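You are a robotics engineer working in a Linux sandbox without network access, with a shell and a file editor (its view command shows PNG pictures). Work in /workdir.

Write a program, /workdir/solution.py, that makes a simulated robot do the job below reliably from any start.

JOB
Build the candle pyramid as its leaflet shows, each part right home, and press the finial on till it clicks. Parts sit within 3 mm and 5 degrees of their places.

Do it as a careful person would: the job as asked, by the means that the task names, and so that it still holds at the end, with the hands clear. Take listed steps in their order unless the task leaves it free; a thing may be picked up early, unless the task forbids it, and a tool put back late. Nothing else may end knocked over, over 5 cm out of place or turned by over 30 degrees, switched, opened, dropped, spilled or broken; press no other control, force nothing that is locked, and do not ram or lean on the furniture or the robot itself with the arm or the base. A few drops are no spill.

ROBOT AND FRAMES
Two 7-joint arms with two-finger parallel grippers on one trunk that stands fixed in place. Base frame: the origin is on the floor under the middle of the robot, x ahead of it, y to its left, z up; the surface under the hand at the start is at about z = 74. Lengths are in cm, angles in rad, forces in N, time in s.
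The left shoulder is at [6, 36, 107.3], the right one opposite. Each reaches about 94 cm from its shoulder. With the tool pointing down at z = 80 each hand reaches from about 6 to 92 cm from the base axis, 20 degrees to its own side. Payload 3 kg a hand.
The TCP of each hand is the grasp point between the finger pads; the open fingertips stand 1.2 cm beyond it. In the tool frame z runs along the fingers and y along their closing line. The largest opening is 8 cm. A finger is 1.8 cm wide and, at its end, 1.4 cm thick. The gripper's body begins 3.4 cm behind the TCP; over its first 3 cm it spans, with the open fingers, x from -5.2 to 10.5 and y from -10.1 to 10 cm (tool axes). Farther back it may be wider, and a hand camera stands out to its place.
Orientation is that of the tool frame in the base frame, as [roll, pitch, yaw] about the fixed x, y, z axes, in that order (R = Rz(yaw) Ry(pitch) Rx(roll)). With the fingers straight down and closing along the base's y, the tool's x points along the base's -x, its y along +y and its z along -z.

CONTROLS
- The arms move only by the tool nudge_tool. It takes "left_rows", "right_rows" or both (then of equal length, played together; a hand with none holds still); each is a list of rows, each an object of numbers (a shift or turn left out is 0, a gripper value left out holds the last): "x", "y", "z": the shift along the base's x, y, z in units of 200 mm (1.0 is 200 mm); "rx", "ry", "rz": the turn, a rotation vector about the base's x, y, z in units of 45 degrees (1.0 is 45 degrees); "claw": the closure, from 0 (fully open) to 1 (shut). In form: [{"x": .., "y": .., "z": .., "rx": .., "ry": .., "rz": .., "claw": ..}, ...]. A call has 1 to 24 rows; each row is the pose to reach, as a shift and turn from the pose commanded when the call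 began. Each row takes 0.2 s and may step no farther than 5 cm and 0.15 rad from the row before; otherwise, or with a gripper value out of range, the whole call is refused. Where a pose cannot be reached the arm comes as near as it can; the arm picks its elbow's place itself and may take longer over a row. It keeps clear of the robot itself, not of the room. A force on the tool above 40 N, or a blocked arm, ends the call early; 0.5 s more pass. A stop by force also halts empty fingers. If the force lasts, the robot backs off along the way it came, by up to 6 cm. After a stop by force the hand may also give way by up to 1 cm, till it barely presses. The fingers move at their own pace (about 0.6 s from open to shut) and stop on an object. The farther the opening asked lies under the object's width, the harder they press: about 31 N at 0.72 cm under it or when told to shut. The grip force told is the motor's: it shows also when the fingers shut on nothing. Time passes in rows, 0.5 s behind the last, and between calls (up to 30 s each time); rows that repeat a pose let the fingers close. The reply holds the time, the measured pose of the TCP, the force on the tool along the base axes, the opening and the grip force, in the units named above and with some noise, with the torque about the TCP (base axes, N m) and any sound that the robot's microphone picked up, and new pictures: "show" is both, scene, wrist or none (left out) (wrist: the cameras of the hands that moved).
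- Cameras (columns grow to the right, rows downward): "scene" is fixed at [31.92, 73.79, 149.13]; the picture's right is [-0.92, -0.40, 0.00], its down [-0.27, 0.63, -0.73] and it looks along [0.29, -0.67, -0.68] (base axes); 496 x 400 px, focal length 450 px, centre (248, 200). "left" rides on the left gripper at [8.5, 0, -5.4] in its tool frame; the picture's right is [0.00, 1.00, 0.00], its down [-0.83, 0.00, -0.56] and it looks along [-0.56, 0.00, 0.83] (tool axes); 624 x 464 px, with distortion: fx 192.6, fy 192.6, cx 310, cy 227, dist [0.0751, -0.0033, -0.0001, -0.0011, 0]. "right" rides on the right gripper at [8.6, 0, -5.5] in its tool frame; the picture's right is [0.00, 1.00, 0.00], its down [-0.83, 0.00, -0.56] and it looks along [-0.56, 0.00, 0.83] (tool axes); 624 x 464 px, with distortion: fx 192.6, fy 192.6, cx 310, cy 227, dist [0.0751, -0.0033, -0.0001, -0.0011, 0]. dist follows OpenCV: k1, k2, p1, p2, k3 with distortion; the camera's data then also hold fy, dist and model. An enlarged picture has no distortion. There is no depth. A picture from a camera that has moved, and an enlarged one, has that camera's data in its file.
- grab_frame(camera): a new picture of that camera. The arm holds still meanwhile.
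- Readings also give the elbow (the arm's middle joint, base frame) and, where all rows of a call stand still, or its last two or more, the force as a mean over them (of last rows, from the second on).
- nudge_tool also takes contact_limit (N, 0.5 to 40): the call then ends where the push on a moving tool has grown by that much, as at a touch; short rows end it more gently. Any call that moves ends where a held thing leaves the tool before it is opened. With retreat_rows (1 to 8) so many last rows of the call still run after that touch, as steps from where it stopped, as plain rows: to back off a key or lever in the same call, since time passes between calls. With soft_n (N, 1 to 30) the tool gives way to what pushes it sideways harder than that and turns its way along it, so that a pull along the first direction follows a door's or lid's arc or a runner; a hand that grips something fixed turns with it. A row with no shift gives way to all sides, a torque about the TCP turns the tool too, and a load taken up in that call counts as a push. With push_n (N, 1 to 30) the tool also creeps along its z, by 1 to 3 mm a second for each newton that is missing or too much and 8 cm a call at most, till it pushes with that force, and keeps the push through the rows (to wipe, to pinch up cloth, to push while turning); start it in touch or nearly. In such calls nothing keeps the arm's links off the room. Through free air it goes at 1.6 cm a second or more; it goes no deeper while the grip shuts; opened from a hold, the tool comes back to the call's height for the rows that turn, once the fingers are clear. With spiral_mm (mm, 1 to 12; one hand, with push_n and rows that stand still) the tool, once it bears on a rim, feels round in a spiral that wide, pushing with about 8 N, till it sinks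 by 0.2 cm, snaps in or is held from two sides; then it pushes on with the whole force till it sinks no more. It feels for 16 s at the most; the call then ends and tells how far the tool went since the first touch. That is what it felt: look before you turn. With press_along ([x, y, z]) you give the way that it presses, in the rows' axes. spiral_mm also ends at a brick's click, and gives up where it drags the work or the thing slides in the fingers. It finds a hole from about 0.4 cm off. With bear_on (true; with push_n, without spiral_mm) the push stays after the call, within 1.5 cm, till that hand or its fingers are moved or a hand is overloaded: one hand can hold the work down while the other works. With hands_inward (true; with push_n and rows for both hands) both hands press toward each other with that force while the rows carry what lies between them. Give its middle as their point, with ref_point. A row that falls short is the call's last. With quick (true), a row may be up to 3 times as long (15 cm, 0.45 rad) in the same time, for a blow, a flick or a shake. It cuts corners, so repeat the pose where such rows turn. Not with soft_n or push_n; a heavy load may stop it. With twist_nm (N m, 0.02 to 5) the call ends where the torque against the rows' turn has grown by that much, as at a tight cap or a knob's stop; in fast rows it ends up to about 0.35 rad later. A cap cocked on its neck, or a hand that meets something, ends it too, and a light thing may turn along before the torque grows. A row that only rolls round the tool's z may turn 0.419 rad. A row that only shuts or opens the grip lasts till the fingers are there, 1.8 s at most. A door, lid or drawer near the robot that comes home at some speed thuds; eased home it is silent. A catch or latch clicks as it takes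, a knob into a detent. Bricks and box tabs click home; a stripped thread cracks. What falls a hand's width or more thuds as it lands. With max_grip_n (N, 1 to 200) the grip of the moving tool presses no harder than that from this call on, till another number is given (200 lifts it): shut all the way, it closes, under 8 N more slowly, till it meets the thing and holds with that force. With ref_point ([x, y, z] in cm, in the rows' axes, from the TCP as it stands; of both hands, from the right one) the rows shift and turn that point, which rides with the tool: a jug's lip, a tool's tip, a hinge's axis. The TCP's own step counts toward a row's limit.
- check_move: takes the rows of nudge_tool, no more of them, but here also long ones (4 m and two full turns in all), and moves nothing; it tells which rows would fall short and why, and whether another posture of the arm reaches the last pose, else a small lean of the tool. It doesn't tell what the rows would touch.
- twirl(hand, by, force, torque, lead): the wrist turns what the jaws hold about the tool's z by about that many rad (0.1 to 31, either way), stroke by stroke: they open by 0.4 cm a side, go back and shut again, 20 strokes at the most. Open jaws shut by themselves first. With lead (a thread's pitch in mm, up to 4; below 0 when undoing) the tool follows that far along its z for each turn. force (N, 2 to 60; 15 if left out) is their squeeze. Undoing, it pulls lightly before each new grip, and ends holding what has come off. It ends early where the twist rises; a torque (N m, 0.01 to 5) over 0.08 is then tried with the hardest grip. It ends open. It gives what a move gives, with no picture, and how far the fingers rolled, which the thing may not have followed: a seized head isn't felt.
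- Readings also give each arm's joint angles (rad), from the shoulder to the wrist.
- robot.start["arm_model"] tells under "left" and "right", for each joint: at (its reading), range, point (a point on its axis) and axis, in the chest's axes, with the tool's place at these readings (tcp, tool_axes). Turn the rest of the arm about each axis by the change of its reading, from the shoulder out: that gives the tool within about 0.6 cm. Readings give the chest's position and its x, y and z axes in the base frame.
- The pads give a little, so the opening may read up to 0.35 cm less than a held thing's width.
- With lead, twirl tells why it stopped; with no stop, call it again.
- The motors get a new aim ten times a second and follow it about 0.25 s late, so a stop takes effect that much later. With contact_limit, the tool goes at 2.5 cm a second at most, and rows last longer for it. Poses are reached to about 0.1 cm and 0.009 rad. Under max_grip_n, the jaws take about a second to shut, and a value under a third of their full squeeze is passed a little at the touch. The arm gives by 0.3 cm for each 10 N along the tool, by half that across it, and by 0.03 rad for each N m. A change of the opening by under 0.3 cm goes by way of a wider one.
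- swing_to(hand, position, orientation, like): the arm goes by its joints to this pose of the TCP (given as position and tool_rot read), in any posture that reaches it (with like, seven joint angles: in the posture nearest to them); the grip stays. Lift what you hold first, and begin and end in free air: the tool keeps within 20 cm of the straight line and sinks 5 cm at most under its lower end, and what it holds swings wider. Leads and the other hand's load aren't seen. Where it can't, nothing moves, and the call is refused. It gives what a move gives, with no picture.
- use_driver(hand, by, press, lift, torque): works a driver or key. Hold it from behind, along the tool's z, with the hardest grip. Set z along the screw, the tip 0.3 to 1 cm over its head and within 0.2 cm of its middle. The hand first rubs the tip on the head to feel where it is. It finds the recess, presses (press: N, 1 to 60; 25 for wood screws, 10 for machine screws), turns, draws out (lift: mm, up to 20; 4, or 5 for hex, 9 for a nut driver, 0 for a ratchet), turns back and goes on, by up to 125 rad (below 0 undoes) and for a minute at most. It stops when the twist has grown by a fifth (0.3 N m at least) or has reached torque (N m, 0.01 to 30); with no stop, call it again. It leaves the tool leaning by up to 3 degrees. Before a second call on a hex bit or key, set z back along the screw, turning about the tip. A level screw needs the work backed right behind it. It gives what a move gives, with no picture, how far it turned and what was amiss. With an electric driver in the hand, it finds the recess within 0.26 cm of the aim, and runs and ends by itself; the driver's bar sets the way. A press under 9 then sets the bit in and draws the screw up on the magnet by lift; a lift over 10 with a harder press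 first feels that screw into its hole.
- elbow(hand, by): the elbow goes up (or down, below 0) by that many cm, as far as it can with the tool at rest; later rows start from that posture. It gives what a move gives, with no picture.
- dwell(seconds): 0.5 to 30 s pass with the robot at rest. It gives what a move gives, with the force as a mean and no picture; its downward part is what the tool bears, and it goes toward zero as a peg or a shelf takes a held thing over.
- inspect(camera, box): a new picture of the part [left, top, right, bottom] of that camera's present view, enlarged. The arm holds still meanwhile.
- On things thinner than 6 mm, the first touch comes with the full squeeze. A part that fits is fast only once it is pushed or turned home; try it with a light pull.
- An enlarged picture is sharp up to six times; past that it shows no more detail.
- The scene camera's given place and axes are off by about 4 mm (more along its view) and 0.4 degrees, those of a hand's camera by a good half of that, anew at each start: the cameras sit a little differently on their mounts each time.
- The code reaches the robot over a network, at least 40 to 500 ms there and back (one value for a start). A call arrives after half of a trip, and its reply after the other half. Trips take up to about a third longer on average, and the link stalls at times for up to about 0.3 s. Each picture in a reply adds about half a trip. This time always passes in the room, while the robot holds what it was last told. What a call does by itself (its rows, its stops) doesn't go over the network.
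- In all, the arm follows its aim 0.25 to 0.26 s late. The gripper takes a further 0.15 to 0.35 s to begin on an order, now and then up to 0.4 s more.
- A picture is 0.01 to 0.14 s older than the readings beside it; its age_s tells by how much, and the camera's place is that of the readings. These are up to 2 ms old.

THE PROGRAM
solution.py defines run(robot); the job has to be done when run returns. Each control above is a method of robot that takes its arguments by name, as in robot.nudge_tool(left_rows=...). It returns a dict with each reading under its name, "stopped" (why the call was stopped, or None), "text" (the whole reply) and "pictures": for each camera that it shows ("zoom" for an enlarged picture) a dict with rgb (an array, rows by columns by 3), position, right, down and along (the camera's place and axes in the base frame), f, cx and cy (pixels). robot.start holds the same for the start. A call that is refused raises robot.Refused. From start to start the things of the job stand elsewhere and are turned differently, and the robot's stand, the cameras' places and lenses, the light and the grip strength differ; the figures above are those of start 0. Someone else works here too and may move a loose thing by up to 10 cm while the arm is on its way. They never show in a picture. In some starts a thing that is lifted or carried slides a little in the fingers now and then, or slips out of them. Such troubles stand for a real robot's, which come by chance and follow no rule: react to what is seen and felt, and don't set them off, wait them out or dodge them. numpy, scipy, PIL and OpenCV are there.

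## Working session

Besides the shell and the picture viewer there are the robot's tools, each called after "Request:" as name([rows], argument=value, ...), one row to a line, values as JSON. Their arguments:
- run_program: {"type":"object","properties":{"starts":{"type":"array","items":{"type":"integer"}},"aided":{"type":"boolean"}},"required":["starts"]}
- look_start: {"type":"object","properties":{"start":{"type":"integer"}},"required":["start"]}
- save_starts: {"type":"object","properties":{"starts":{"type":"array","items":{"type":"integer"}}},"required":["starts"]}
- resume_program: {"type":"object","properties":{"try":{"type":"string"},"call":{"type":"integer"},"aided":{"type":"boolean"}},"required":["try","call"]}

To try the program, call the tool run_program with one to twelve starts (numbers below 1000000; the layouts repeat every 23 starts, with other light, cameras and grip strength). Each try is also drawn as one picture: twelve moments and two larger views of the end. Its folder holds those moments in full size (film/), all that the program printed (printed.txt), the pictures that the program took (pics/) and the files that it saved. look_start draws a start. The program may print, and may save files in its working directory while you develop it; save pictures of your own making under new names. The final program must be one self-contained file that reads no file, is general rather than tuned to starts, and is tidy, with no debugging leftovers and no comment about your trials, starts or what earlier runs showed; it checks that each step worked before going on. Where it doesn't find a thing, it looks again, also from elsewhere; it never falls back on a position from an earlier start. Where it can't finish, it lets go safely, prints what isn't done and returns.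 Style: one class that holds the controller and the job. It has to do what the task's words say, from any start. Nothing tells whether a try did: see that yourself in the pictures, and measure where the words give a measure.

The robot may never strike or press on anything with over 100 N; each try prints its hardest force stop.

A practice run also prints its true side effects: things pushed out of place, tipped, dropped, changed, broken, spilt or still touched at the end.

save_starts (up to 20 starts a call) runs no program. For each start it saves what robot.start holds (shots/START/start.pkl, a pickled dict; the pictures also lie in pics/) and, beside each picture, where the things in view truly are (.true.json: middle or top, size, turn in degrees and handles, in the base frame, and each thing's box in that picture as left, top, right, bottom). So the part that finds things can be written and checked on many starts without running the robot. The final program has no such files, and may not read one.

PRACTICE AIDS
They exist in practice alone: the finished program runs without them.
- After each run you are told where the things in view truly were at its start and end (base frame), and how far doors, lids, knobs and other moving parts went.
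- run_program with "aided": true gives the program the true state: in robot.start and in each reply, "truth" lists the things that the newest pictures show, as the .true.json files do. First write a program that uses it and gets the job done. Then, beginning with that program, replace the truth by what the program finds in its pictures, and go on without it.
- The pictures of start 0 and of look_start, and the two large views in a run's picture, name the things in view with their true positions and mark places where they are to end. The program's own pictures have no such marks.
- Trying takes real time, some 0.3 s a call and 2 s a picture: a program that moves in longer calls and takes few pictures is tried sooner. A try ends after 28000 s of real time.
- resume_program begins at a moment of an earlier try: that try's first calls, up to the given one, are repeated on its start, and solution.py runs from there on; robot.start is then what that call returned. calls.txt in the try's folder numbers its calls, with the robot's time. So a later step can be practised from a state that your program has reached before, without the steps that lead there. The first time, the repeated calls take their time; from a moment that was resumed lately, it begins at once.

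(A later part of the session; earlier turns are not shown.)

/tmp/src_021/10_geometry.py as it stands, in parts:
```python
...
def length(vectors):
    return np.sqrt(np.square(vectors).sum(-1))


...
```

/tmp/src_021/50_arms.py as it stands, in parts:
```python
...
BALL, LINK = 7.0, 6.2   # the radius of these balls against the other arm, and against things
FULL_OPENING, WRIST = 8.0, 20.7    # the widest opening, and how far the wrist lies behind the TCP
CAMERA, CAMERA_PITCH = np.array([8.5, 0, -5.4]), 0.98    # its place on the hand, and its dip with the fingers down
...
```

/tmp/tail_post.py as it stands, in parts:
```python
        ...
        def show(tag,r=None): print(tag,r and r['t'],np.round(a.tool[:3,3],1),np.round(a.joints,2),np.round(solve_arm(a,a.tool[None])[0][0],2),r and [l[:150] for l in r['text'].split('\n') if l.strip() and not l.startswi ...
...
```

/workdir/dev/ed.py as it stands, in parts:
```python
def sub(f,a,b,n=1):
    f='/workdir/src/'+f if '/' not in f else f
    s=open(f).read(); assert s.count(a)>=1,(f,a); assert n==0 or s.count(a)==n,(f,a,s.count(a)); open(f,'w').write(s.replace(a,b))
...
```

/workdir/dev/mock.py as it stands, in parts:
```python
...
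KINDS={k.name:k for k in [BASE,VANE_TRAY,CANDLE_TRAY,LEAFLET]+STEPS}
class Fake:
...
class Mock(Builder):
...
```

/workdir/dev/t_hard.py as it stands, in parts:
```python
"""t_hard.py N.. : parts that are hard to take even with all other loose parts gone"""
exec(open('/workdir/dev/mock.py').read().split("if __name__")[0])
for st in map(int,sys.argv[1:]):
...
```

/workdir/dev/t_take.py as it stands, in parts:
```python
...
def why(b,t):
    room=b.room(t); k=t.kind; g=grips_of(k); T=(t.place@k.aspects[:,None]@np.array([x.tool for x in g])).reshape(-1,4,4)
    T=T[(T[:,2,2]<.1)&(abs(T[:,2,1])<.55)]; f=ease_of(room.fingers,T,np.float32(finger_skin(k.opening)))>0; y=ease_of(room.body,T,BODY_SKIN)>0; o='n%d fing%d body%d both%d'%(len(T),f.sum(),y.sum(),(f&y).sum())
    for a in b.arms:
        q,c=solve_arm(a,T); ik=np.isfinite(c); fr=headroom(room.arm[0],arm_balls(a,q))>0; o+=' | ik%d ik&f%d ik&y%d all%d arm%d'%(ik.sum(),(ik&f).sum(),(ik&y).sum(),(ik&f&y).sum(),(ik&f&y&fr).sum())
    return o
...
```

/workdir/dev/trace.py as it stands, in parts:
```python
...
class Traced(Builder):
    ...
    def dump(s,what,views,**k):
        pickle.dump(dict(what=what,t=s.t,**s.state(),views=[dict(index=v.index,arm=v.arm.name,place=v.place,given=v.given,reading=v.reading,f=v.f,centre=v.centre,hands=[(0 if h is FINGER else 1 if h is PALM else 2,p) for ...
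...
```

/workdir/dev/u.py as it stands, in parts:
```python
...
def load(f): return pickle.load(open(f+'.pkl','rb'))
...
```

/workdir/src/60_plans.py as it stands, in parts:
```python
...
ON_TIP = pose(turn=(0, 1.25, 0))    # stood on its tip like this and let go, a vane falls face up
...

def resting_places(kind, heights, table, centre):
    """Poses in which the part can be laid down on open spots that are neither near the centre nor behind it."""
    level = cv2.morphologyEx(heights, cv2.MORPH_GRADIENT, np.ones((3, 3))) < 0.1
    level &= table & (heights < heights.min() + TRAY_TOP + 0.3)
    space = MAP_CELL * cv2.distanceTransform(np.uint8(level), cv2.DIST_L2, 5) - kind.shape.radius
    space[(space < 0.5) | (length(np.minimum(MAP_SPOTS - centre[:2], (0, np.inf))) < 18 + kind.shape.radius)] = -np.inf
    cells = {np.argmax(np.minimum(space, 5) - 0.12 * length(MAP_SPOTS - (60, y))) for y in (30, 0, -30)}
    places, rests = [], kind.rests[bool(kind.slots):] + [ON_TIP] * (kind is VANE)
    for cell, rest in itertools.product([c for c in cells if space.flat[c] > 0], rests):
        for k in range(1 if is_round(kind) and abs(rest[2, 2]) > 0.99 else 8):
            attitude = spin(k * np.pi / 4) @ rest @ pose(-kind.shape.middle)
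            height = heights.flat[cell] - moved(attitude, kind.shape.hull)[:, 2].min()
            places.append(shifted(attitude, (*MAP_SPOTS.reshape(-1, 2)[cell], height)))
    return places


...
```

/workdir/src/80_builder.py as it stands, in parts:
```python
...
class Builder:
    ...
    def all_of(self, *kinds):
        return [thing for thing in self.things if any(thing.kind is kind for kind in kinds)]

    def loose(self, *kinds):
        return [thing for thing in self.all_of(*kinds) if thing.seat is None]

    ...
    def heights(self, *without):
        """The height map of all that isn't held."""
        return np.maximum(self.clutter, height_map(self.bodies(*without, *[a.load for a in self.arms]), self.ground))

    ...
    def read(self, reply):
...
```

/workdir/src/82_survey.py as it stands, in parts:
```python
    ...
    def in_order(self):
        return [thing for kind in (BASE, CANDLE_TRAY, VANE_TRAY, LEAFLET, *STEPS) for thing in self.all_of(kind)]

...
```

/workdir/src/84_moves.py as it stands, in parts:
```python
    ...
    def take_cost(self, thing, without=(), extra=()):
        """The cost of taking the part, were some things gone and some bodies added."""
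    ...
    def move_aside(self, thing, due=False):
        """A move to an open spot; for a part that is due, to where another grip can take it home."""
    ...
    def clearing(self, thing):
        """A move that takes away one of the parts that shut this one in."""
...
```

```bash
cd /workdir && cat src/84_moves.py src/86_job.py
```

```text
    # ------------------------------------------------------------ choosing the next move
    def free_seats(self, kind):
        return [seat for seat in range(len(kind.seats)) if all(thing.seat != seat for thing in self.all_of(kind))]

    def seat_places(self, kind):
        return [self.carrier(kind).place @ kind.seats[seat] for seat in self.free_seats(kind)]

    def slot_places(self, kind):
        return [tray.place @ slot for tray in self.all_of(kind.tray) for slot in kind.slots]

    def stands_fast(self, thing):
        """Whether the part sits in a seat or a rack, where the jaws must not turn it."""
        return thing.seat is not None or any(length((slot - thing.place)[:3, 3]) < 0.6
                                             for slot in self.slot_places(thing.kind))

    def takings(self, thing, heights):
        """The part's grips in batches, each with the cost, aspect and skew of taking it by arm and grip."""
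        kind, holder, fast = thing.kind, self.holder(thing), self.stands_fast(thing)
        if holder:
            costs = np.where([[arm is holder] for arm in self.arms], 0, np.inf)
            yield Record(grips=[holder.grip], costs=costs, aspects=np.zeros((2, 1), int), skews=np.zeros((2, 1)))
            return
        own = height_map([(kind.shape, thing.place)], 0)
        if np.sum((own > 0) & (heights > own + 1)) > 40:
            return
        room = make_room(heights)
        ways = [Record(cost=0, room=room, most=ALIKE if fast else np.inf, skew=0.0)]
        if kind is VANE and not fast:
            around = make_room(np.maximum(heights, own))
            ways += [Record(cost=AWKWARD * np.sqrt(abs(skew)), room=around, most=np.inf, skew=skew)
                     for skew in free_skews(kind, thing.place, heights)]
        for first in range(0, len(grips_of(kind)), 8):
            grips = grips_of(kind)[first:first + 8]
            costs = np.full((2, len(grips)), np.inf)
            aspects, skews = np.zeros(costs.shape, int), np.zeros(costs.shape)
            for way in ways:
                if costs.min() > way.cost + 2:
                    cost, aspect = (a[:, 0] for a in handling(self.arms, way.room, kind, [thing.place], grips, way.most, way.skew))
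                    better = cost + way.cost < costs
                    costs[better], aspects[better], skews[better] = cost[better] + way.cost, aspect[better], way.skew
            yield Record(grips=grips, costs=costs + [grip.cost for grip in grips], aspects=aspects, skews=skews)

    def take_cost(self, thing, without=(), extra=()):
        """The cost of taking the part, were some things gone and some bodies added."""
        cost = np.inf
        for batch in self.takings(thing, np.maximum(self.heights(thing, *without), height_map(extra, self.ground))):
            cost = min(cost, batch.costs.min())
            if cost < max(HANDY, batch.grips[-1].cost):
                break
        return cost

    def best_move(self, thing, heights, places, onward=0.0, seats=None):
        """The cheapest arm and grip to take the part to one of the places, each with the cost that is still to
        come there; a held part keeps its grip."""
        kind, room, best = thing.kind, make_room(heights), Record(cost=np.inf)
        for batch in self.takings(thing, heights) if len(places) else ():
            if batch.costs.min() < best.cost:
                puts, put = handling(self.arms, room, kind, places, batch.grips, 0 if seats else np.inf)
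                costs = batch.costs[:, None] + puts + np.reshape(onward, (-1, 1))
                a, p, g = np.unravel_index(costs.argmin(), costs.shape)
                if costs[a, p, g] < best.cost:
                    best = Record(cost=costs[a, p, g], thing=thing, arm=self.arms[a], grip=batch.grips[g],
                                  aspect=kind.aspects[batch.aspects[a, g]], skew=batch.skews[a, g],
                                  rest=places[p], goal=places[p] @ kind.aspects[put[a, p, g]], seat=seats and seats[p])
            if batch.grips[-1].cost + 1.5 > best.cost:
                break
        return best

    def move_home(self, thing):
        kind, arm = thing.kind, self.holder(thing)
        places = [] if arm and is_wedged(arm) else self.seat_places(kind)
        return Record(**vars(self.best_move(thing, self.heights(thing), places, seats=self.free_seats(kind))), aside=False)

    def move_aside(self, thing, due=False):
        """A move to an open spot; for a part that is due, to where another grip can take it home."""
        kind, heights = thing.kind, self.heights(thing)
        room, places = make_room(heights), resting_places(kind, heights, self.table, self.centre())
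        if not places:
            return Record(cost=np.inf)
        grips = [grip for grip in grips_of(kind) if grip.cost < 3.5]
        regrips = handling(self.arms, room, kind, places, grips)[0] + [grip.cost for grip in grips]
        onward = np.array([[3 * abs(grip.tool[2, 0]) for grip in grips]])
        if due:
            onward = handling(self.arms, room, kind, self.seat_places(kind), grips, 0)[0].min(1)
        on_tip = np.array([kind is VANE and place[2, 0] < -0.7 for place in places])
        for _ in range(3):
            values = REGRIP + (regrips + onward[:, None]).min((0, 2))
            values[on_tip] = values[~on_tip].min() + 2 * AWKWARD
            onward = np.minimum(onward, (regrips + values[:, None]).min(1))
        return Record(**vars(self.best_move(thing, heights, places, values)), aside=not due)

    def move_on(self, things):
        """The cheapest move that brings one of the parts home or, if that is hard, to where it is gripped anew."""
        best = Record(cost=np.inf)
        for plan, thing in itertools.product((self.move_home, lambda t: self.move_aside(t, due=True)), things):
            if best.cost > EASY and self.take_cost(thing) < best.cost:
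                best = min(best, plan(thing), key=cost_of)
        return best

    def shoving(self, thing, grip, places, onward):
        """The cheapest arm and aspect to lead a thing through the places with that grip."""
        tools = places[::5, None] @ thing.kind.aspects @ grip.tool
        costs = onward + reach_costs(self.arms, self.room(thing), tools, thing.kind.opening).max(1)
        a, k = np.unravel_index(costs.argmin(), costs.shape)
        return Record(cost=costs[a, k], thing=thing, arm=self.arms[a], grip=grip, aspect=thing.kind.aspects[k],
                      skew=0.0, places=places)

    def turning(self, figures):
        """The turn of the turntable by its shaft that best helps one of the figures home."""
        thing, best = self.all_of(TURNTABLE)[0], Record(cost=np.inf)
        for angle in np.radians([45, -45, 90, -90, 135, -135]):
            places = np.array([thing.place @ spin(share * angle) for share in np.linspace(0, 1, 26)])
            self.relocate(thing, places[-1])
            onward = self.move_on(figures).cost + TURNING + 0.2 * abs(angle)
            self.relocate(thing, places[0])
            best = min(best, self.shoving(thing, grips_of(TURNTABLE)[0], places, onward), key=cost_of)
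        return best

    def drawing(self, things):
        """The move that draws the vanes' tray nearer by its rack, if one of the parts is on it; it is made once."""
        for tray in self.all_of(VANE_TRAY):
            if not self.drawn and any(lies_on(thing, tray) for thing in things):
                way = -DRAW * np.sign(tray.place[0, 0]) * tray.place[:3, 0]
                places = np.array([shifted(tray.place, share * way) for share in np.linspace(0, 1, 16)])
                return self.shoving(tray, RACK_GRIP, places, AWKWARD)
        return Record(cost=np.inf)

    def clearing(self, thing):
        """A move that takes away one of the parts that shut this one in."""
        if self.take_cost(thing) < np.inf:
            return Record(cost=np.inf)
        middle = moved(thing.place, thing.kind.shape.middle)
        near = [t for t in self.all_of(*STEPS) if t is not thing and (t.seat is None or t.kind is VANE)]
        near = sorted(near, key=lambda t: length((moved(t.place, t.kind.shape.hull) - middle)[:, :2]).min())[:8]
        for count in 1, 2, 3:
            for blockers in itertools.combinations(near[:9 - count], count):
                if self.take_cost(thing, blockers) < np.inf:
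                    return min(map(self.move_aside, blockers), key=cost_of)
        return Record(cost=np.inf)

    def next_move(self, kinds):
        """The next move towards seating a part of those kinds; the parts nearest to the pyramid go first, and
        a part that the seated one would shut in is taken out of the way before."""
        def distance(thing):
            return length((moved(thing.place, thing.kind.mark) - self.centre())[:2])

        held = [arm.load for arm in self.arms if arm.load]
        things = held or sorted(self.loose(*kinds), key=distance)
        if not things:
            raise RuntimeError(f'no {kinds[0].name} is in sight')
        if held and (held[0].aside or held[0].kind.number != kinds[0].number):
            return self.move_aside(held[0])
        best = self.move_on(things)
        if held:
            return best
        if best.cost > HANDY and kinds[0].number == TREE.number:
            turning = self.turning(things)
            if turning.cost < best.cost:
                return turning
        if best.cost == np.inf:
            return min(self.drawing(things), *map(self.clearing, things), key=cost_of)
        loose = self.loose(*STEPS)
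        for thing in loose if best.seat is not None else ():
            if thing is not best.thing and not thing.aside and distance(thing) < 30:
                later = self.take_cost(thing, loose, [(best.thing.kind.shape, best.goal)])
                if later > HANDY and later > self.take_cost(thing, loose) + 2:
                    clearing = min(self.move_aside(thing), self.clearing(thing), key=cost_of)
                    if clearing.cost < np.inf:
                        return clearing
        return best

    # ------------------------------------------------------------ handling the parts
    def look_at(self, arm, thing, margin=1.0):
        return self.snap(arm, moved(thing.place, thing.kind.shape.middle), thing.kind.shape.radius + margin)

    def look_both(self, thing, margin=1.0):
        return [self.look_at(arm, thing, margin) for arm in self.arms]

    def close_on(self, move):
        """Comes down on the part and closes the jaws, level if it stands fast; tells whether it lay as planned."""
        arm, thing, kind, fast = move.arm, move.thing, move.thing.kind, self.stands_fast(move.thing)

        def aim():
            tool = shifted(thing.place @ move.aspect @ move.grip.tool, turn=move.skew * UP)
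            return shifted(tool, turn=fast * np.cross(tool[:3, 1], tool[:3, 1] * (1, 1, 0)))

        planned, opening = aim(), opening_for(kind, move.skew)
        self.travel(arm, raised(planned, 7), opening)
        for height, pace in (3, 0.5), (0, 0.3):
            self.must_refit(thing, [self.look_at(arm, thing)])
            if length((aim() - planned)[:3, 3]) > 0.45 or turn_between(aim(), planned) > 0.3:
                return False
            self.feel(arm, raised(aim(), arm.tool[2, 3] - aim()[2, 3]))
            if self.feel(arm, raised(aim(), height), pace) > 0.6:
                arm.failures.append(planned)
                raise RuntimeError(f'something is in the way of the {kind.name}')
        self.stay(arm, 2, move.grip.width - SQUEEZE)
        if not -0.4 < arm.opening - move.grip.width < 0.55:
            arm.failures.append(planned)
            self.stay(arm, 2, opening)
            raise RuntimeError(f'the fingers did not get a good hold of the {kind.name}')
        return True

    def lifts_rack(self, thing, view, height):
        """Whether the view shows the part's rack raised by that height."""
        mark_known([view], [], [(thing.kind.shape, thing.place)])
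        scores = [likeness(tray.kind.key, np.array([tray.place, raised(tray.place, height)]), [view], 0.4, 400)
                  for tray in self.all_of(thing.kind.tray)]
        return any(lifted > resting + 0.25 for resting, lifted in scores)

    def fetch(self, move):
        """Picks the part up, unless it proves to lie elsewhere than planned, and measures how it is held; one
        that binds in its rack is put back."""
        arm, thing, kind = move.arm, move.thing, move.thing.kind
        if not self.close_on(move):
            return
        start, fast = arm.tool, self.stands_fast(thing)
        miss = moved(inverse(thing.place @ move.aspect @ move.grip.tool), start[:3, 3]) * (1, 0, 1)
        hold = (move.aspect @ move.grip.tool if kind.key else move.grip.tool) @ pose(miss)
        arm.load, arm.grip = thing, Record(tool=hold, width=move.grip.width, cost=0)
        thing.seat, thing.aside = None, move.aside
        self.move(arm, raised(start, 3.5), 0.7)
        view = self.look_at(arm, thing)
        if fast and self.lifts_rack(thing, view, 3.5):
            arm.failures.append(start)
            self.feel(arm, start)
            self.let_go(arm, thing.place)
            raise RuntimeError(f'the {kind.name} binds in its rack')
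        self.must_refit(thing, [view])

    def shove(self, move):
        """Leads the turntable or a tray through the move's places without lifting it."""
        arm, thing = move.arm, move.thing
        if self.close_on(move):
            motions = move.places @ inverse(move.places[0])
            self.drawn |= thing.kind is VANE_TRAY
            self.follow(arm, motions @ arm.tool)
            for other in [part for part in self.loose(*STEPS) if lies_on(part, thing)] + [thing]:
                self.relocate(other, motions[-1] @ other.place)
            self.stay(arm, 2, thing.kind.opening)
            self.feel(arm, raised(arm.tool, 6))
            self.must_refit(thing, [self.look_at(arm, thing)])

    def clings(self, arm, thing):
        """Whether the part has gone along with one of the opened fingers."""
        gap = arm.tool[:3, 1] * (arm.opening - arm.grip.width) / 2
        places = np.array([shifted(thing.place, side * gap) for side in (0, 1, -1)])
        scores = likeness(thing.kind.shape, places, [self.look_at(arm, thing)], 0.15, 200)
        return scores[1:].max() > 1.15 * scores[0]

    def let_go(self, arm, place):
        """Leaves the part at the place and rises; if it clings to a finger, it is first gripped and let go anew."""
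        thing, arm.load = arm.load, None
        thing.place = place
        self.stay(arm, 2, thing.kind.opening)
        for _ in range(3):
            if not self.clings(arm, thing):
                break
            self.stay(arm, 2, arm.grip.width - SQUEEZE)
            self.stay(arm, 2, thing.kind.opening)
        self.feel(arm, raised(arm.tool, 5))

    def bring(self, arm, place, pace=0.5, play=0.02):
        """Moves the held part towards the place till it touches; turns it only if it is off by more than the play."""
        if turn_between(place, arm.load.place) < play:
            place = shifted(arm.load.place, (place - arm.load.place)[:3, 3])
        return self.feel(arm, place @ arm.grip.tool, pace)

    def lay_down(self, move):
        arm, thing = move.arm, move.thing
        self.travel(arm, raised(move.goal @ arm.grip.tool, 3))
        if self.bring(arm, raised(move.goal, 1.5)) > 0.5:
            raise RuntimeError(f'something is in the way of the {thing.kind.name}')
        self.bring(arm, raised(move.goal, -1), 0.2)
        self.let_go(arm, move.rest if thing.kind is VANE else thing.place)
        self.must_refit(thing, [self.look_at(arm, thing, 2)])

    def watch(self, arm, goal):
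        """Brings the other hand's camera to where it sees the held part go into its seat."""
        kind, tool = arm.load.kind, goal @ arm.grip.tool
        tools = np.array([arm.tool, raised(tool, kind.depth + 5), tool])
        hover = raised(goal, kind.depth + 0.5)
        sights = np.vstack([moved(place, polar(1.3, np.arange(6) * np.pi / 3, 0.3)) for place in (goal, hover)])
        bodies = self.bodies(arm.load) + hand_bodies(hover @ arm.grip.tool, arm.opening)
        self.take_post(self.other(arm), hover[:3, 3], [(tool @ arm.lens.mount)[:3, 3]],
                       all_balls(arm, tools, solve_arm(arm, tools)[0]), sights, bodies)

    def height_over(self, arm, goal):
        return moved(inverse(goal), arm.load.place[:3, 3])[2]

    def seat_views(self, kind, goal):
        """Pictures from both hands of a seat and of a part over it, wide enough to show how its carrier has spun."""
        carrier = self.carrier(kind)
        if carrier.kind is TURNTABLE and kind is not HUB:
            return self.snap_both(moved(carrier.place, 3 * UP), 7)
        return self.snap_both(moved(goal, (kind.depth + 0.5) * UP), min(kind.shape.radius, 5) + 1)

    def insert(self, arm, seat):
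        """Measures the held part and its seat together and lowers the part in, again and again till it goes in;
        tells whether the seat has stayed under the part."""
        thing, kind = arm.load, arm.load.kind
        carrier, entered = self.carrier(kind), min(kind.depth - 0.45, 0.8)

        def goal(height=0.0):
            return seated_pose(kind, carrier.place @ seat, thing.place) @ pose(height * UP)

        for attempt in range(8):
            if self.bring(arm, goal(kind.depth + 0.6)) > 1:
                break
            views = self.seat_views(kind, goal())
            self.must_refit(carrier, views, goal())
            self.must_refit(thing, views)
            if length((goal(kind.depth + 0.6) - thing.place)[:3, 3]) > 1.2:
                self.feel(arm, raised(arm.tool, 3))
                return False
            self.bring(arm, goal(kind.depth + 0.35))
            self.bring(arm, goal(-0.3), 0.14, np.inf)
            if attempt > 3 and self.height_over(arm, goal()) > entered:
                self.stay(arm, 4, push_n=8, spiral_mm=2, press_along=(-goal()[:3, 2]).tolist())
                self.bring(arm, goal(-0.3), 0.14, np.inf)
            if self.height_over(arm, goal()) < entered or kind is FINIAL and self.clicked:
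                return True
            self.feel(arm, raised(arm.tool, kind.depth + 0.4 - self.height_over(arm, goal())))
        arm.failures.append(goal() @ arm.grip.tool)
        raise RuntimeError(f'the {kind.name} would not go in')

    def press(self, arm, goal):
        """Presses the part home, harder and harder: the finial till it clicks, another till it is down."""
        finial = arm.load.kind is FINIAL
        for force in (8, 14, 22) if finial else (8,):
            if not (self.clicked if finial else self.height_over(arm, goal) < 0.2):
                self.move(arm, shifted(arm.tool, -(0.4 + force / 15) * goal[:3, 2]), 0.14, contact_limit=force)

    def seat(self, move):
        """Carries the held part to its seat, sets it in, and looks whether it sits right home."""
        arm, thing, kind = move.arm, move.thing, move.thing.kind
        carrier = self.carrier(kind)
        seat = inverse(carrier.place) @ move.goal
        self.travel(arm, raised(move.goal @ arm.grip.tool, kind.depth + 3.5))
        self.watch(arm, move.goal)
        self.must_refit(thing, self.look_both(thing))
        self.must_refit(carrier, self.look_both(carrier, 1 if carrier.kind is not HUB else 6))
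        goal = seated_pose(kind, carrier.place @ seat, thing.place)
        if length((goal - move.goal)[:3, 3]) > 1 or turn_between(goal, thing.place) > 0.25:
            return
        self.bring(arm, raised(goal, thing.place[2, 3] - goal[2, 3]))
        self.clicked &= kind is not FINIAL
        if not self.insert(arm, seat):
            return
        self.press(arm, carrier.place @ seat)
        self.let_go(arm, thing.place)
        views = self.snap_both(moved(goal, kind.shape.middle), max(kind.shape.radius + 2, 8 * bool(carrier.kind.key)))
        thing.seat = move.seat
        self.must_refit(carrier, views, goal)
        self.relocate(thing, seated_pose(kind, carrier.place @ seat, thing.place))
        if kind.key:
            self.find_spin(thing, views)
        thing.seat = None
        self.must_refit(thing, views)
        self.note_seat(thing)
        if thing.seat is None:
            self.review([carrier, thing], views + self.side_views(goal[2, 3] - self.ground + 1, 9))

    # ------------------------------------------------------------ the job
    def due(self):
        """The kinds of part that aren't all home, in the leaflet's order."""
        return [kind for kind in STEPS if self.free_seats(kind)]

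    def advance(self):
        due = self.due()
        move = self.next_move([kind for kind in due if kind.number == due[0].number])
        if move.cost == np.inf:
            raise RuntimeError(f'no grip brings the {due[0].name} home')
        if hasattr(move, 'places'):
            self.shove(move)
        elif not move.arm.load:
            self.fetch(move)
        elif move.seat is None:
            self.lay_down(move)
        else:
            self.seat(move)

    def free_hands(self):
        """Lifts the hands off what they may touch, and lays down what they hold."""
        for arm in self.arms:
            if arm.tool[2, 3] < self.ground + 24:
                self.feel(arm, within_reach(arm, raised(arm.tool, 4)[None])[0])
        for arm in self.arms:
            move = self.move_aside(arm.load) if arm.load else None
            if move and move.cost < np.inf:
                self.lay_down(move)

    def withdraw(self, arm):
        """Takes the hand clear; what it still holds, it first sets down under its parking place."""
        self.park(arm)
        if arm.load:
            self.feel(arm, raised(arm.tool, self.ground - arm.tool[2, 3]))
            self.let_go(arm, arm.load.place)
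            self.park(arm)

    def attempt(self, action):
        """Carries out the action; tells whether that went without a setback."""
        try:
            action()
        except (RuntimeError, self.robot.Refused) as trouble:
            print(f'Setback: {trouble}')
            return False
        return True

    def work(self):
        """Looks the table over, from elsewhere too if parts are missing, and goes through the steps that are left."""
        self.survey()
        if self.surveys == 1 and any(self.missing(kind) for kind in STEPS):
            self.survey()
        while self.due() and self.moves < MOST_MOVES:
            self.moves += 1
            self.advance()
            if not self.due():
                self.review([thing for thing in self.in_order() if thing.seat is not None], self.side_views(9, 12))

    def build(self):
        """Does the job; after a setback it frees its hands and carries on from what it then finds."""
        for _ in range(MOST_SETBACKS):
            if self.attempt(self.work):
                break
            self.attempt(self.free_hands)
        self.finish()

    def finish(self):
        """Lays down what is still held, takes the hands clear and says what is left undone."""
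        self.attempt(self.free_hands)
        for arm in self.arms:
            self.attempt(lambda: self.withdraw(arm))
        undone = ', '.join(kind.name for kind in self.due())
        print(f'Not done: {undone}.' if undone else 'The pyramid is built.')


def run(robot):
    Builder(robot).build()
```

```bash
cd /workdir && cat dev/mock.py dev/trace.py dev/ed.py dev/build.sh dev/ev.sh dev/lg.sh; ls dev
```

```text
exec(open('/workdir/dev/load.py').read())
KINDS={k.name:k for k in [BASE,VANE_TRAY,CANDLE_TRAY,LEAFLET]+STEPS}
class Fake:
    Refused=ValueError
    def __init__(s,st):
        s.start=pickle.load(open(f'/workdir/shots/{st}/start.pkl','rb')); s.r=dict(s.start); s.arms={h:make_arm(h,s.start) for h in('left','right')}; s.t=0; s.width=1; s.bad=0; s.b=None
    def nudge_tool(s,left_rows=None,right_rows=None,**k):
        h='left' if left_rows else 'right'; rows=left_rows or right_rows; T=tool_pose(h,s.r); last=T; assert len(rows)<=24; Ns=[]
        for r in rows:
            N=shifted(T,20*np.array([r['x'],r['y'],r['z']]),np.pi/4*np.array([r['rx'],r['ry'],r['rz']])); assert length(N[:3,3]-last[:3,3])<=5 and turn_between(N,last)<=.15; last=N; Ns.append(N)
        q,c=solve_arm(s.arms[h],np.array(Ns)); s.bad+=np.isinf(c).sum()
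        s.t+=.2*len(rows)+.8
        if 'claw' in r: s.r[h+'_width']=max(8*(1-r['claw']),s.width); s.r[h+'_gripper_force']=20
        s.r[h+'_position']=N[:3,3]; s.r[h+'_tool_rot']=Rotation.from_matrix(N[:3,:3]).as_euler('xyz'); s.r[h+'_joint angles']=q[-1]; s.r['stopped']=None; s.r['text']=''; return s.r
    def elbow(s,**k): return s.r
class Mock(Builder):
    def clings(s,*a): return False
    def straighten(s,*a): pass
    def survey(s):
        if not s.things:
            d=pickle.load(open(f'/workdir/dev/lay{s.st}.pkl','rb')); s.things=[Record(kind=KINDS[n],place=p,seat=None,aside=False) for n,p in d['things']]; s.clutter=d['clutter']; s.table=d['table']; s.out=[]; s.ground=float(s.clutter.min())
        elif s.surveys==0: raise SystemError
    def snap(s,*a): return None
    def refit(s,t,*a):
        if s.holder(t): s.relocate(t,t.place)
        return True
    def find_spin(s,*a): pass
    def fetch(s,m):
        assert len(s.out)<34
        s.robot.width=m.grip.width-.05+.4*(m.thing.kind is VANE and turn_between(m.aspect,np.eye(4))>.4); s.out.append('%s%s%s%.0f'%(m.thing.kind.name[:3],m.arm.name[0].upper()+('/' if m.skew else '')+('D' if s.stands_fast(m.thing) and m.thing.kind is VANE and turn_between(m.aspect,np.eye(4))>.1 else ''),'*' if m.aside else '~' if m.seat is None else '',m.cost)); super().fetch(m)
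    def lay_down(s,m): super().lay_down(m); s.out[-1]+='v'; m.thing.place=m.rest; assert len(s.out)<34; s.fall(m.thing)
    def fall(s,t):
        if t.kind is VANE and t.place[2,0]<-.7:
            s.out[-1]+='TIP'; tip=moved(t.place,np.array([10.47,0,.57])); p=spin(heading(t.place))@VANE.rests[1]; p[:3,3]=tip-p[:3,:3]@[10.47,0,.57]; t.place=settled(VANE.shape,p[None],s.floor())[0]
    def lifts_rack(s,*a): return False
    def press(s,arm,goal): s.clicked=arm.load.kind is FINIAL
    def shove(s,m): s.out.append('%s%s%.0f(%.0f)'%(m.thing.kind.name[:4].upper(),m.arm.name[0].upper(),np.degrees(turn_of(m.places[-1]@inverse(m.places[0]))[2]),m.cost)); s.robot.width=m.grip.width-.05; super().shove(m); assert len(s.out)<34
    def side_views(s,*a): return []
    def take_post(s,*a):
        ok=super().take_post(*a)
        if not ok: s.out[-1]+='?'
        return ok
    def park(s,a): s.out[-1]+='p'; super().park(a)
if __name__=='__main__':
  for st in map(int,sys.argv[1:]):
    t=time.process_time(); b=Mock(Fake(st)); b.st=st
    try: b.build()
    except (SystemError,AssertionError): pass
    print(st,'cpu %.0f sim %.0f bad %d'%(time.process_time()-t,b.robot.t,b.robot.bad),*b.out,flush=True)


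import pickle, time, traceback, warnings
warnings.filterwarnings('ignore',message='Gimbal')
LIMIT=2100
def _show(T): return '(%.2f %.2f %.2f | %.1f %.1f %.1f)'%(*T[:3,3],*np.degrees(Rotation.from_matrix(T[:3,:3]).as_euler('xyz')))
_judged=judged_fit; _FITS=[]
def judged_fit(*a,**k):
    f=_judged(*a,**k); _FITS.append(f); return f
class Traced(Builder):
    def __init__(s,robot):
        s.f=open('log.txt','w'); s.d=open('fits.pkl','wb'); s.t=0; s.n=0; s.calls=0; s.fits=0; s.brief=[]; s.quiet=False; super().__init__(robot)
    def log(s,*a): print('%6.1f c%d'%(s.t,s.calls),*a,file=s.f,flush=True)
    def read(s,r):
        s.t=r['t']; s.calls+=r is not s.robot.start; return super().read(r)
    def attempt(s,action):
        if s.t>LIMIT: raise SystemError('time')
        def logged():
            try: action()
            except Exception as e:
                s.log('SETBACK',repr(e)[:200]); s.stuck=getattr(s,'stuck',[])+[sum(t.seat is not None for t in s.things)]
                if len(s.stuck)>3 and s.stuck[-1]<=s.stuck[-4]: raise SystemError('stuck')
                raise
        return super().attempt(logged)
    def advance(s):
        if s.t>LIMIT: raise SystemError('time')
        super().advance()
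    def straighten(s,arm,c):
        old=arm.joints; n=s.calls; super().straighten(arm,c)
        if s.calls>n: s.log('   straighten',arm.name,'%.1f'%c,np.round(old,1),np.round(arm.joints,1))
    def clings(s,arm,thing):
        r=super().clings(arm,thing)
        if r: s.log('  CLINGS',thing.kind.name)
        return r
    def sound(s,p): s.log('  sound',np.round(p)); return super().sound(p)
    def find_spin(s,thing,views):
        old=thing.place; super().find_spin(thing,views); s.log('  spin',thing.kind.name,'%.1f'%np.degrees(wrapped(heading(thing.place)-heading(old))))
    def secure(s,a): s.log('  SECURE',a.load.kind.name,a.opening); super().secure(a); s.log('  SECURE held',a.opening)
    def command(s,arm,steps,opening=None,**o):
        rob=s.robot; s.last=None
        class Spy:
            def nudge_tool(_,**k): s.last=rob.nudge_tool(**k); return s.last
            def __getattr__(_,n): return getattr(rob,n)
        s.robot=Spy()
        try: return super().command(arm,steps,opening,**o)
        finally:
            s.robot=rob; r=s.last
            if r:
                extra=[l[:200] for l in r['text'].split('\n') if l.strip() and not l.startswith(('left_','right_','chest','t:','left joints','right joints'))]
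                extra=['TOUCH'+l[14:18] if 'as much as was asked' in l else l for l in extra]
                if extra or (o and set(o)!={'contact_limit'}) or (opening and len(steps)==2 and not steps.any()): s.log('   cmd',arm.name[0],len(steps),o,_show(arm.tool),'F',r[arm.name+'_force'],'w',arm.opening,r[arm.name+'_gripper_force'],*extra)
    def snap(s,*a):
        v=super().snap(*a); v.index=s.n; s.n+=1; s.calls+=1; return v
    def state(s): return dict(things=[(t.kind.name,t.place,t.seat) for t in s.things],ground=s.ground,arms=[dict(tool=a.tool,opening=a.opening,joints=a.joints,tone=a.tone,correction=a.correction,shift=a.shift,bias=a.bias,load=[k for k,t in enumerate(s.things) if t is a.load],grip=a.grip and (a.grip.tool,a.grip.width)) for a in s.arms])
    def dump(s,what,views,**k):
        pickle.dump(dict(what=what,t=s.t,**s.state(),views=[dict(index=v.index,arm=v.arm.name,place=v.place,given=v.given,reading=v.reading,f=v.f,centre=v.centre,hands=[(0 if h is FINGER else 1 if h is PALM else 2,p) for h,p in v.hands]) for v in views],**k),s.d); s.d.flush(); s.fits+=1
    def refit(s,thing,views,about=None):
        s.dump('refit',views,thing=[k for k,t in enumerate(s.things) if t is thing][0],about=about); old=thing.place; _FITS.clear(); ok=super().refit(thing,views,about)
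        s.log('  fit#%d'%(s.fits-1),thing.kind.name,'held' if s.holder(thing) else 'loose' if thing.seat is None else 'seated','OK' if ok else 'FAILED',['%.2f/%.2f'%(f.score,f.quality) for f in _FITS],np.round(_FITS[0].qualities,2),'sh %.1f'%_FITS[0].shown,'d',np.round(thing.place[:3,3]-old[:3,3],2),np.round(np.degrees(turn_of(thing.place@inverse(old))),1),_show(thing.place))
        return ok
    def take_stock(s,views):
        s.dump('stock',views); super().take_stock(views); s.log('stock#%d'%(s.fits-1),'missing',[k.name for k in (BASE,VANE_TRAY,CANDLE_TRAY,LEAFLET,*STEPS) if s.missing(k)])
    def survey(s):
        s.log('SURVEY'); super().survey()
        for t in s.things: s.log('    ',t.kind.name,t.seat,_show(t.place))
        for a in s.arms: s.log('    cal',_show(a.correction),np.round(a.shift,2),np.round(a.bias,2))
        pickle.dump(dict(things=[(t.kind.name,t.place) for t in s.things],seats=[t.seat for t in s.things],clutter=s.clutter,table=s.table),open('lay%d.pkl'%s.surveys,'wb'))
    def act(s,name,m):
        s.log(name.upper(),m.thing.kind.name,m.arm.name,'cost %.1f'%m.cost,'seat',m.seat,'aside' if m.aside else '','grip',_show(m.grip.tool),'skew %.2f'%m.skew,'asp',_show(m.aspect)[16:],'goal',_show(m.goal),'cpu %.0f'%time.process_time())
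        try: getattr(Builder,name)(s,m)
        except Exception as e: s.log('TROUBLE',repr(e)); raise
    def shove(s,m): s.log('TURN',m.thing.kind.name,m.arm.name,'%.0f cost %.1f'%(np.degrees(turn_of(m.places[-1]@inverse(m.places[0]))[2]),m.cost)); super().shove(m)
    def review(s,*a): s.log('REVIEW'); super().review(*a)
    def fetch(s,m): s.act('fetch',m)
    def seat(s,m): s.act('seat',m)
    def lay_down(s,m): s.act('lay_down',m)
    def note_seat(s,thing,*a):
        old=thing.place; was=thing.seat; super().note_seat(thing,*a)
        if was is None and thing.seat is None and length((old[:3,3]-s.centre())[:2])>12: return
        if not a or thing.seat is None and was is not None: s.log('  NOTE',thing.kind.name,thing.seat,'off',np.round(old[:3,3]-thing.place[:3,3],2),'%.1f deg'%np.degrees(turn_between(old,thing.place)))
    def bring(s,arm,place,*a):
        r=super().bring(arm,place,*a)
        s.log('   bring',a,'rest',np.round((arm.load.place-place)[:3,3],2),'%.1f deg'%np.degrees(turn_between(arm.load.place,place))); return r
    def take_post(s,arm,point,*a):
        ok=super().take_post(arm,point,*a); s.log('   post',arm.name,ok,np.round((arm.tool@arm.lens.mount)[:3,3]-point),np.round(arm.joints,1)); return ok
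    def travel(s,arm,target,*a,**k):
        super().travel(arm,target,*a,**k); s.log('   travel',arm.name,_show(arm.tool),np.round(arm.joints,1),'planned',np.round(solve_arm(arm,arm.tool[None])[0][0],1))
def run(robot):
    b=Traced(robot)
    try: b.build()
    except SystemError as e: print('CUT',e)
    except Exception: print(traceback.format_exc()[-400:]); b.log(traceback.format_exc())
    print('t %.0f cpu %.0f'%(b.t,time.process_time()))
def sub(f,a,b,n=1):
    f='/workdir/src/'+f if '/' not in f else f
    s=open(f).read(); assert s.count(a)>=1,(f,a); assert n==0 or s.count(a)==n,(f,a,s.count(a)); open(f,'w').write(s.replace(a,b))
def swap(f,start,end,new):
    """replaces from the start marker up to (not including) the end marker"""
    f='/workdir/src/'+f if '/' not in f else f
    s=open(f).read(); assert s.count(start)==1,(start,s.count(start)); i=s.index(start); j=s.index(end,i+1) if end else len(s); open(f,'w').write(s[:i]+new+s[j:])
#!/bin/bash
# build.sh [dev-tail ...] : concatenates src (and dev tails) into solution.py
cd /workdir; cat src/*.py "$@" > solution.py; python -c "import ast;ast.parse(open('solution.py').read())" && wc -l solution.py
#!/bin/bash
# ev.sh RUN_START [from to]: main events only
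d=/workdir/runs/${1%_*}_start${1#*_}; awk -v a=${2:-0} -v b=${3:-99999} '$1>=a && $1<=b' $d/log.txt | grep -E 'TURN|REVIEW|CLINGS|SECURE|FETCH|SEAT|LAY_DOWN|TROUBLE|SURVEY|NOTE|FAILED|heard|stock|SETBACK' | sed -E 's/ grip \(.*goal/ goal/; s/ cpu [0-9]+//; s/ c[0-9]+ / /; s/cmd.*heard/heard/; s/\[.*\] d .*\] / /; s/RuntimeError//' | cut -c1-130
#!/bin/bash
# lg.sh RUN_START from_t to_t : log without survey listings
d=$(ls -d /workdir/runs/${1%_*}_start${1#*_}); awk -v a=$2 -v b=$3 '$1>=a && $1<=b' $d/log.txt | grep -v '^ *[0-9.]* c[0-9]*      [a-z]' | cut -c1-${4:-210}
base.py
build.sh
cal0.py
clut.py
ed.py
ev.sh
exp_assembly.py
ins.py
lay0.pkl
lay1.pkl
lay10.pkl
lay11.pkl
lay12.pkl
lay13.pkl
lay14.pkl
lay15.pkl
lay16.pkl
lay17.pkl
lay18.pkl
lay19.pkl
lay2.pkl
lay20.pkl
lay21.pkl
lay22.pkl
lay3.pkl
lay4.pkl
lay5.pkl
lay6.pkl
lay7.pkl
lay8.pkl
lay9.pkl
lg.sh
load.py
maps.py
mfit.py
mock.py
mock0.py
mosaic.py
old.py
ortho.py
pic.py
rp.py
sv.py
t_hard.py
t_miss.py
t_search.py
t_stock.py
t_take.py
tail_noise.py
tail_survey.py
tile.py
trace.py
u.py
```

```bash
cd /workdir && export OMP_NUM_THREADS=1 && python - <<'E'
exec(open('/workdir/dev/ed.py').read())
sub('60_plans.py','''def resting_places(kind, heights, table, centre):
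    """Poses in which the part can be laid down on open spots that are neither near the centre nor behind it."""
''','''def resting_places(thing, heights, table, centre):
    """Poses in which the part can be laid down on open spots that are neither near the centre nor behind it."""
    kind = thing.kind
''')
sub('60_plans.py',"[ON_TIP] * (kind is VANE)","[ON_TIP] * int(kind is VANE and thing.place[2, 2] < -0.5)")
sub('84_moves.py',"resting_places(kind, heights","resting_places(thing, heights")
sub('50_arms.py',"FULL_OPENING, WRIST = 8.0, 20.7    # the widest opening, and how far the wrist lies behind the TCP","FULL_OPENING = 8.0")
sub('/workdir/dev/mock.py',"    print(st,'cpu","    pickle.dump(dict(things=[(t.kind.name,t.place) for t in b.things],seats=[t.seat for t in b.things],clutter=b.clutter,table=b.table),open(f'/tmp/end{st}.pkl','wb'))\n    print(st,'cpu")
E
grep -n WRIST src/*.py; cat dev/t_take.py dev/t_hard.py; (timeout 550 python dev/mock.py 7 > /tmp/m7.txt 2>&1 &) ; timeout 550 python dev/mock.py 10; cat /tmp/m7.txt
```

```text
exec(open('/workdir/dev/mock.py').read().split("if __name__")[0])
def why(b,t):
    room=b.room(t); k=t.kind; g=grips_of(k); T=(t.place@k.aspects[:,None]@np.array([x.tool for x in g])).reshape(-1,4,4)
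    T=T[(T[:,2,2]<.1)&(abs(T[:,2,1])<.55)]; f=ease_of(room.fingers,T,np.float32(finger_skin(k.opening)))>0; y=ease_of(room.body,T,BODY_SKIN)>0; o='n%d fing%d body%d both%d'%(len(T),f.sum(),y.sum(),(f&y).sum())
    for a in b.arms:
        q,c=solve_arm(a,T); ik=np.isfinite(c); fr=headroom(room.arm[0],arm_balls(a,q))>0; o+=' | ik%d ik&f%d ik&y%d all%d arm%d'%(ik.sum(),(ik&f).sum(),(ik&y).sum(),(ik&f&y).sum(),(ik&f&y&fr).sum())
    return o
for st in map(int,sys.argv[1:]):
    b=Mock(Fake(st)); b.st=st; b.survey(); o=[]
    for t in b.all_of(*STEPS):
        B=list(b.takings(t,b.heights(t))); c=np.hstack([x.costs for x in B]) if B else np.full((2,1),np.inf); sk=np.hstack([x.skews for x in B]).flat[c.argmin()] if B else 9
        if c.min()>7.5: o.append('%s %s L%.0f R%.0f sk%.2f '%(t.kind.name[:4],show(t.place),*c.min(1),sk)+why(b,t))
    print(st,*o,sep='\n    ')
"""t_hard.py N.. : parts that are hard to take even with all other loose parts gone"""
exec(open('/workdir/dev/mock.py').read().split("if __name__")[0])
for st in map(int,sys.argv[1:]):
    b=Mock(Fake(st)); b.st=st; b.survey(); loose=b.loose(*STEPS); o=[]
    for t in loose:
        c=b.take_cost(t,loose)
        if c>6:
            m=moved(t.place,np.array([2.1,0,.5])) if t.kind is VANE else t.place[:3,3]
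            o.append('%s%s(%.0f,%.0f|%.0f %.0f %.0f):%.0f'%(t.kind.name[:4],'R' if b.stands_fast(t) else '',*m[:2],*np.degrees(Rotation.from_matrix(t.place[:3,:3]).as_euler('xyz')),c))
    print(st,'base',np.round(b.centre()[:2]),'tray',np.round(b.all_of(VANE_TRAY)[0].place[:2,3]),*o,flush=True)
Setback: no grip brings the vane home
10 cpu 209 sim 729 bad 0 turL0 acoL2 toaL5 firL4 canL1 canL0 canL0 canL0 pilL0 pilL0 briR2p hubR1 vanL*21pv vanL2 vanR2p vanR2 vanR4 vanL~19v vanL4p
The pyramid is built.
7 cpu 123 sim 967 bad 31 turL0 acoR2p toaR5p TURNL-135(8)p firL5 canL5 canL1p canL2 canL~27v canR12p pilL0 finR*13v pilL1 briR2p hubR1 vanR2 vanR3 vanR6 vanL3p vanR~21v vanR8p VANEL0(7)p vanR~39pv vanR~27v vanL5p finR3ppp
```

```bash
cd /workdir && export OMP_NUM_THREADS=1 && cat > dev/t_end.py <<'E'
"""t_end.py N : state at the end of a mock; why loose parts can't be taken; picture of the height map"""
exec(open('/workdir/dev/t_take.py').read().split("for st in")[0])
def ended(st,f=None):
    b=Mock(Fake(st)); b.st=st; d=pickle.load(open(f or f'/tmp/end{st}.pkl','rb')); b.things=[Record(kind=KINDS[n],place=p,seat=s,aside=False) for (n,p),s in zip(d['things'],d.get('seats',[None]*99))]; b.clutter=d['clutter']; b.table=d['table']; b.out=['']; b.ground=float(b.clutter.min()); return b
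def picture(b,name='/tmp/a.png'):
    h=b.heights()-b.ground; im=cv2.applyColorMap(np.uint8(np.clip(np.sqrt(np.maximum(h,0)/25),0,1)*255),cv2.COLORMAP_TURBO); im[~b.table]//=2
    im=im[60:340,20:620][::-1,::-1]; cv2.imwrite(name,cv2.resize(im,None,fx=2,fy=2,interpolation=cv2.INTER_NEAREST))
if __name__=='__main__':
  for st in map(int,sys.argv[1:]):
    b=ended(st); picture(b)
    for t in b.loose(*STEPS): print(t.kind.name,show(t.place),'%.1f'%b.take_cost(t),why(b,t))
    print([(t.kind.name,show(t.place)) for t in b.all_of(BASE,VANE_TRAY,CANDLE_TRAY,LEAFLET)])
E
python dev/t_end.py 10
```

```text
vane (88.25 3.73 75.32 | -36.0 7.7 165.8) inf n1284 fing664 body128 both120 | ik155 ik&f74 ik&y0 all0 arm0 | ik0 ik&f0 ik&y0 all0 arm0
finial (46.67 -22.00 75.14 | 87.5 78.7 -87.9) 3.5 n832 fing198 body188 both94 | ik539 ik&f135 ik&y178 all88 arm88 | ik111 ik&f14 ik&y48 all14 arm14
[('base', '(65.98 10.08 74.11 | 0.0 -0.0 90.0)'), ('vane tray', '(64.02 -17.42 74.04 | 0.0 0.1 0.0)'), ('candle tray', '(63.98 37.59 74.07 | -0.1 0.1 0.0)'), ('leaflet', '(87.78 -23.44 74.08 | 0.0 -0.1 2.9)')]
```

View /tmp/a.png

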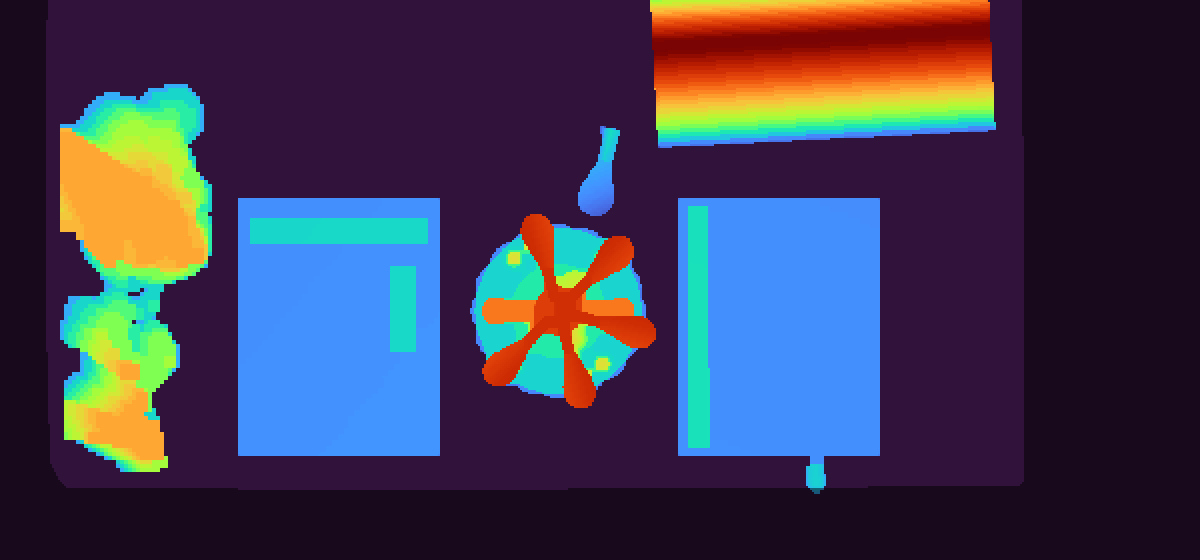

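```bash
cd /workdir && export OMP_NUM_THREADS=1 && python dev/t_hard.py 10 && cat > /tmp/t.py <<'E'
exec(open('/workdir/dev/t_end.py').read().split("if __name__=='__main__':\n  for st in map(int,sys.argv[1:]):\n    b=ended")[0])
b=ended(10); v=b.loose(VANE)[0]
seated=[t for t in b.in_order() if t.seat is not None]
for k in range(len(seated),-1,-1):
    c=b.take_cost(v,seated[k:]); print(k,seated[k-1].kind.name if k else '', '%.1f'%c)
    if k<9: break
print([(t.kind.name,show(t.place)) for t in ended(10,'/workdir/dev/lay10.pkl').all_of(VANE)])
E
python /tmp/t.py
```

```text
10 base [66. 10.] tray [ 64. -17.] vane(86,4|-36 8 166):8 vane(85,17|-37 7 -105):9
17 vane inf
16 vane inf
15 vane inf
14 vane inf
13 vane inf
12 hub inf
11 bridge bar inf
10 pillar inf
9 pillar inf
8 candle inf
[('vane', '(61.39 -7.45 76.88 | 0.4 3.1 -89.9)'), ('vane', '(66.60 -7.48 76.88 | 0.5 3.1 -89.8)'), ('vane', '(70.46 -32.12 75.31 | -36.8 7.6 -148.0)'), ('vane', '(88.25 3.73 75.32 | -36.0 7.7 165.8)'), ('vane', '(84.90 19.32 75.33 | -36.5 7.4 -104.9)'), ('vane', '(49.47 4.25 75.44 | -21.3 12.5 -149.0)')]
```

```bash
cd /workdir && export OMP_NUM_THREADS=1 && cat > /tmp/t.py <<'E'
exec(open('/workdir/dev/t_end.py').read().split("if __name__=='__main__':\n  for st in map(int,sys.argv[1:]):\n    b=ended")[0])
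b=ended(10); v=b.loose(VANE)[0]
seated=[t for t in b.in_order() if t.seat is not None]
for k in range(8):
    c=b.take_cost(v,seated[k:]); print(k,seated[k-1].kind.name if k else '', '%.1f'%c)
b=ended(10,'/workdir/dev/lay10.pkl'); v=b.all_of(VANE)[3]; picture(b)
print(b.take_cost(v), b.move_aside(v).cost, b.clearing(v).cost)
print([(t.kind.name,show(t.place)) for t in b.loose(*STEPS) if length((t.place-v.place)[:2,3])<25])
E
python /tmp/t.py
```

```text
0  8.3
1 turntable inf
2 fir tree inf
3 toadstool inf
4 acorn inf
5 candle inf
6 candle inf
7 candle inf
8.268247928036994 inf inf
[('vane', '(66.60 -7.48 76.88 | 0.5 3.1 -89.8)'), ('vane', '(88.25 3.73 75.32 | -36.0 7.7 165.8)'), ('vane', '(84.90 19.32 75.33 | -36.5 7.4 -104.9)')]
```

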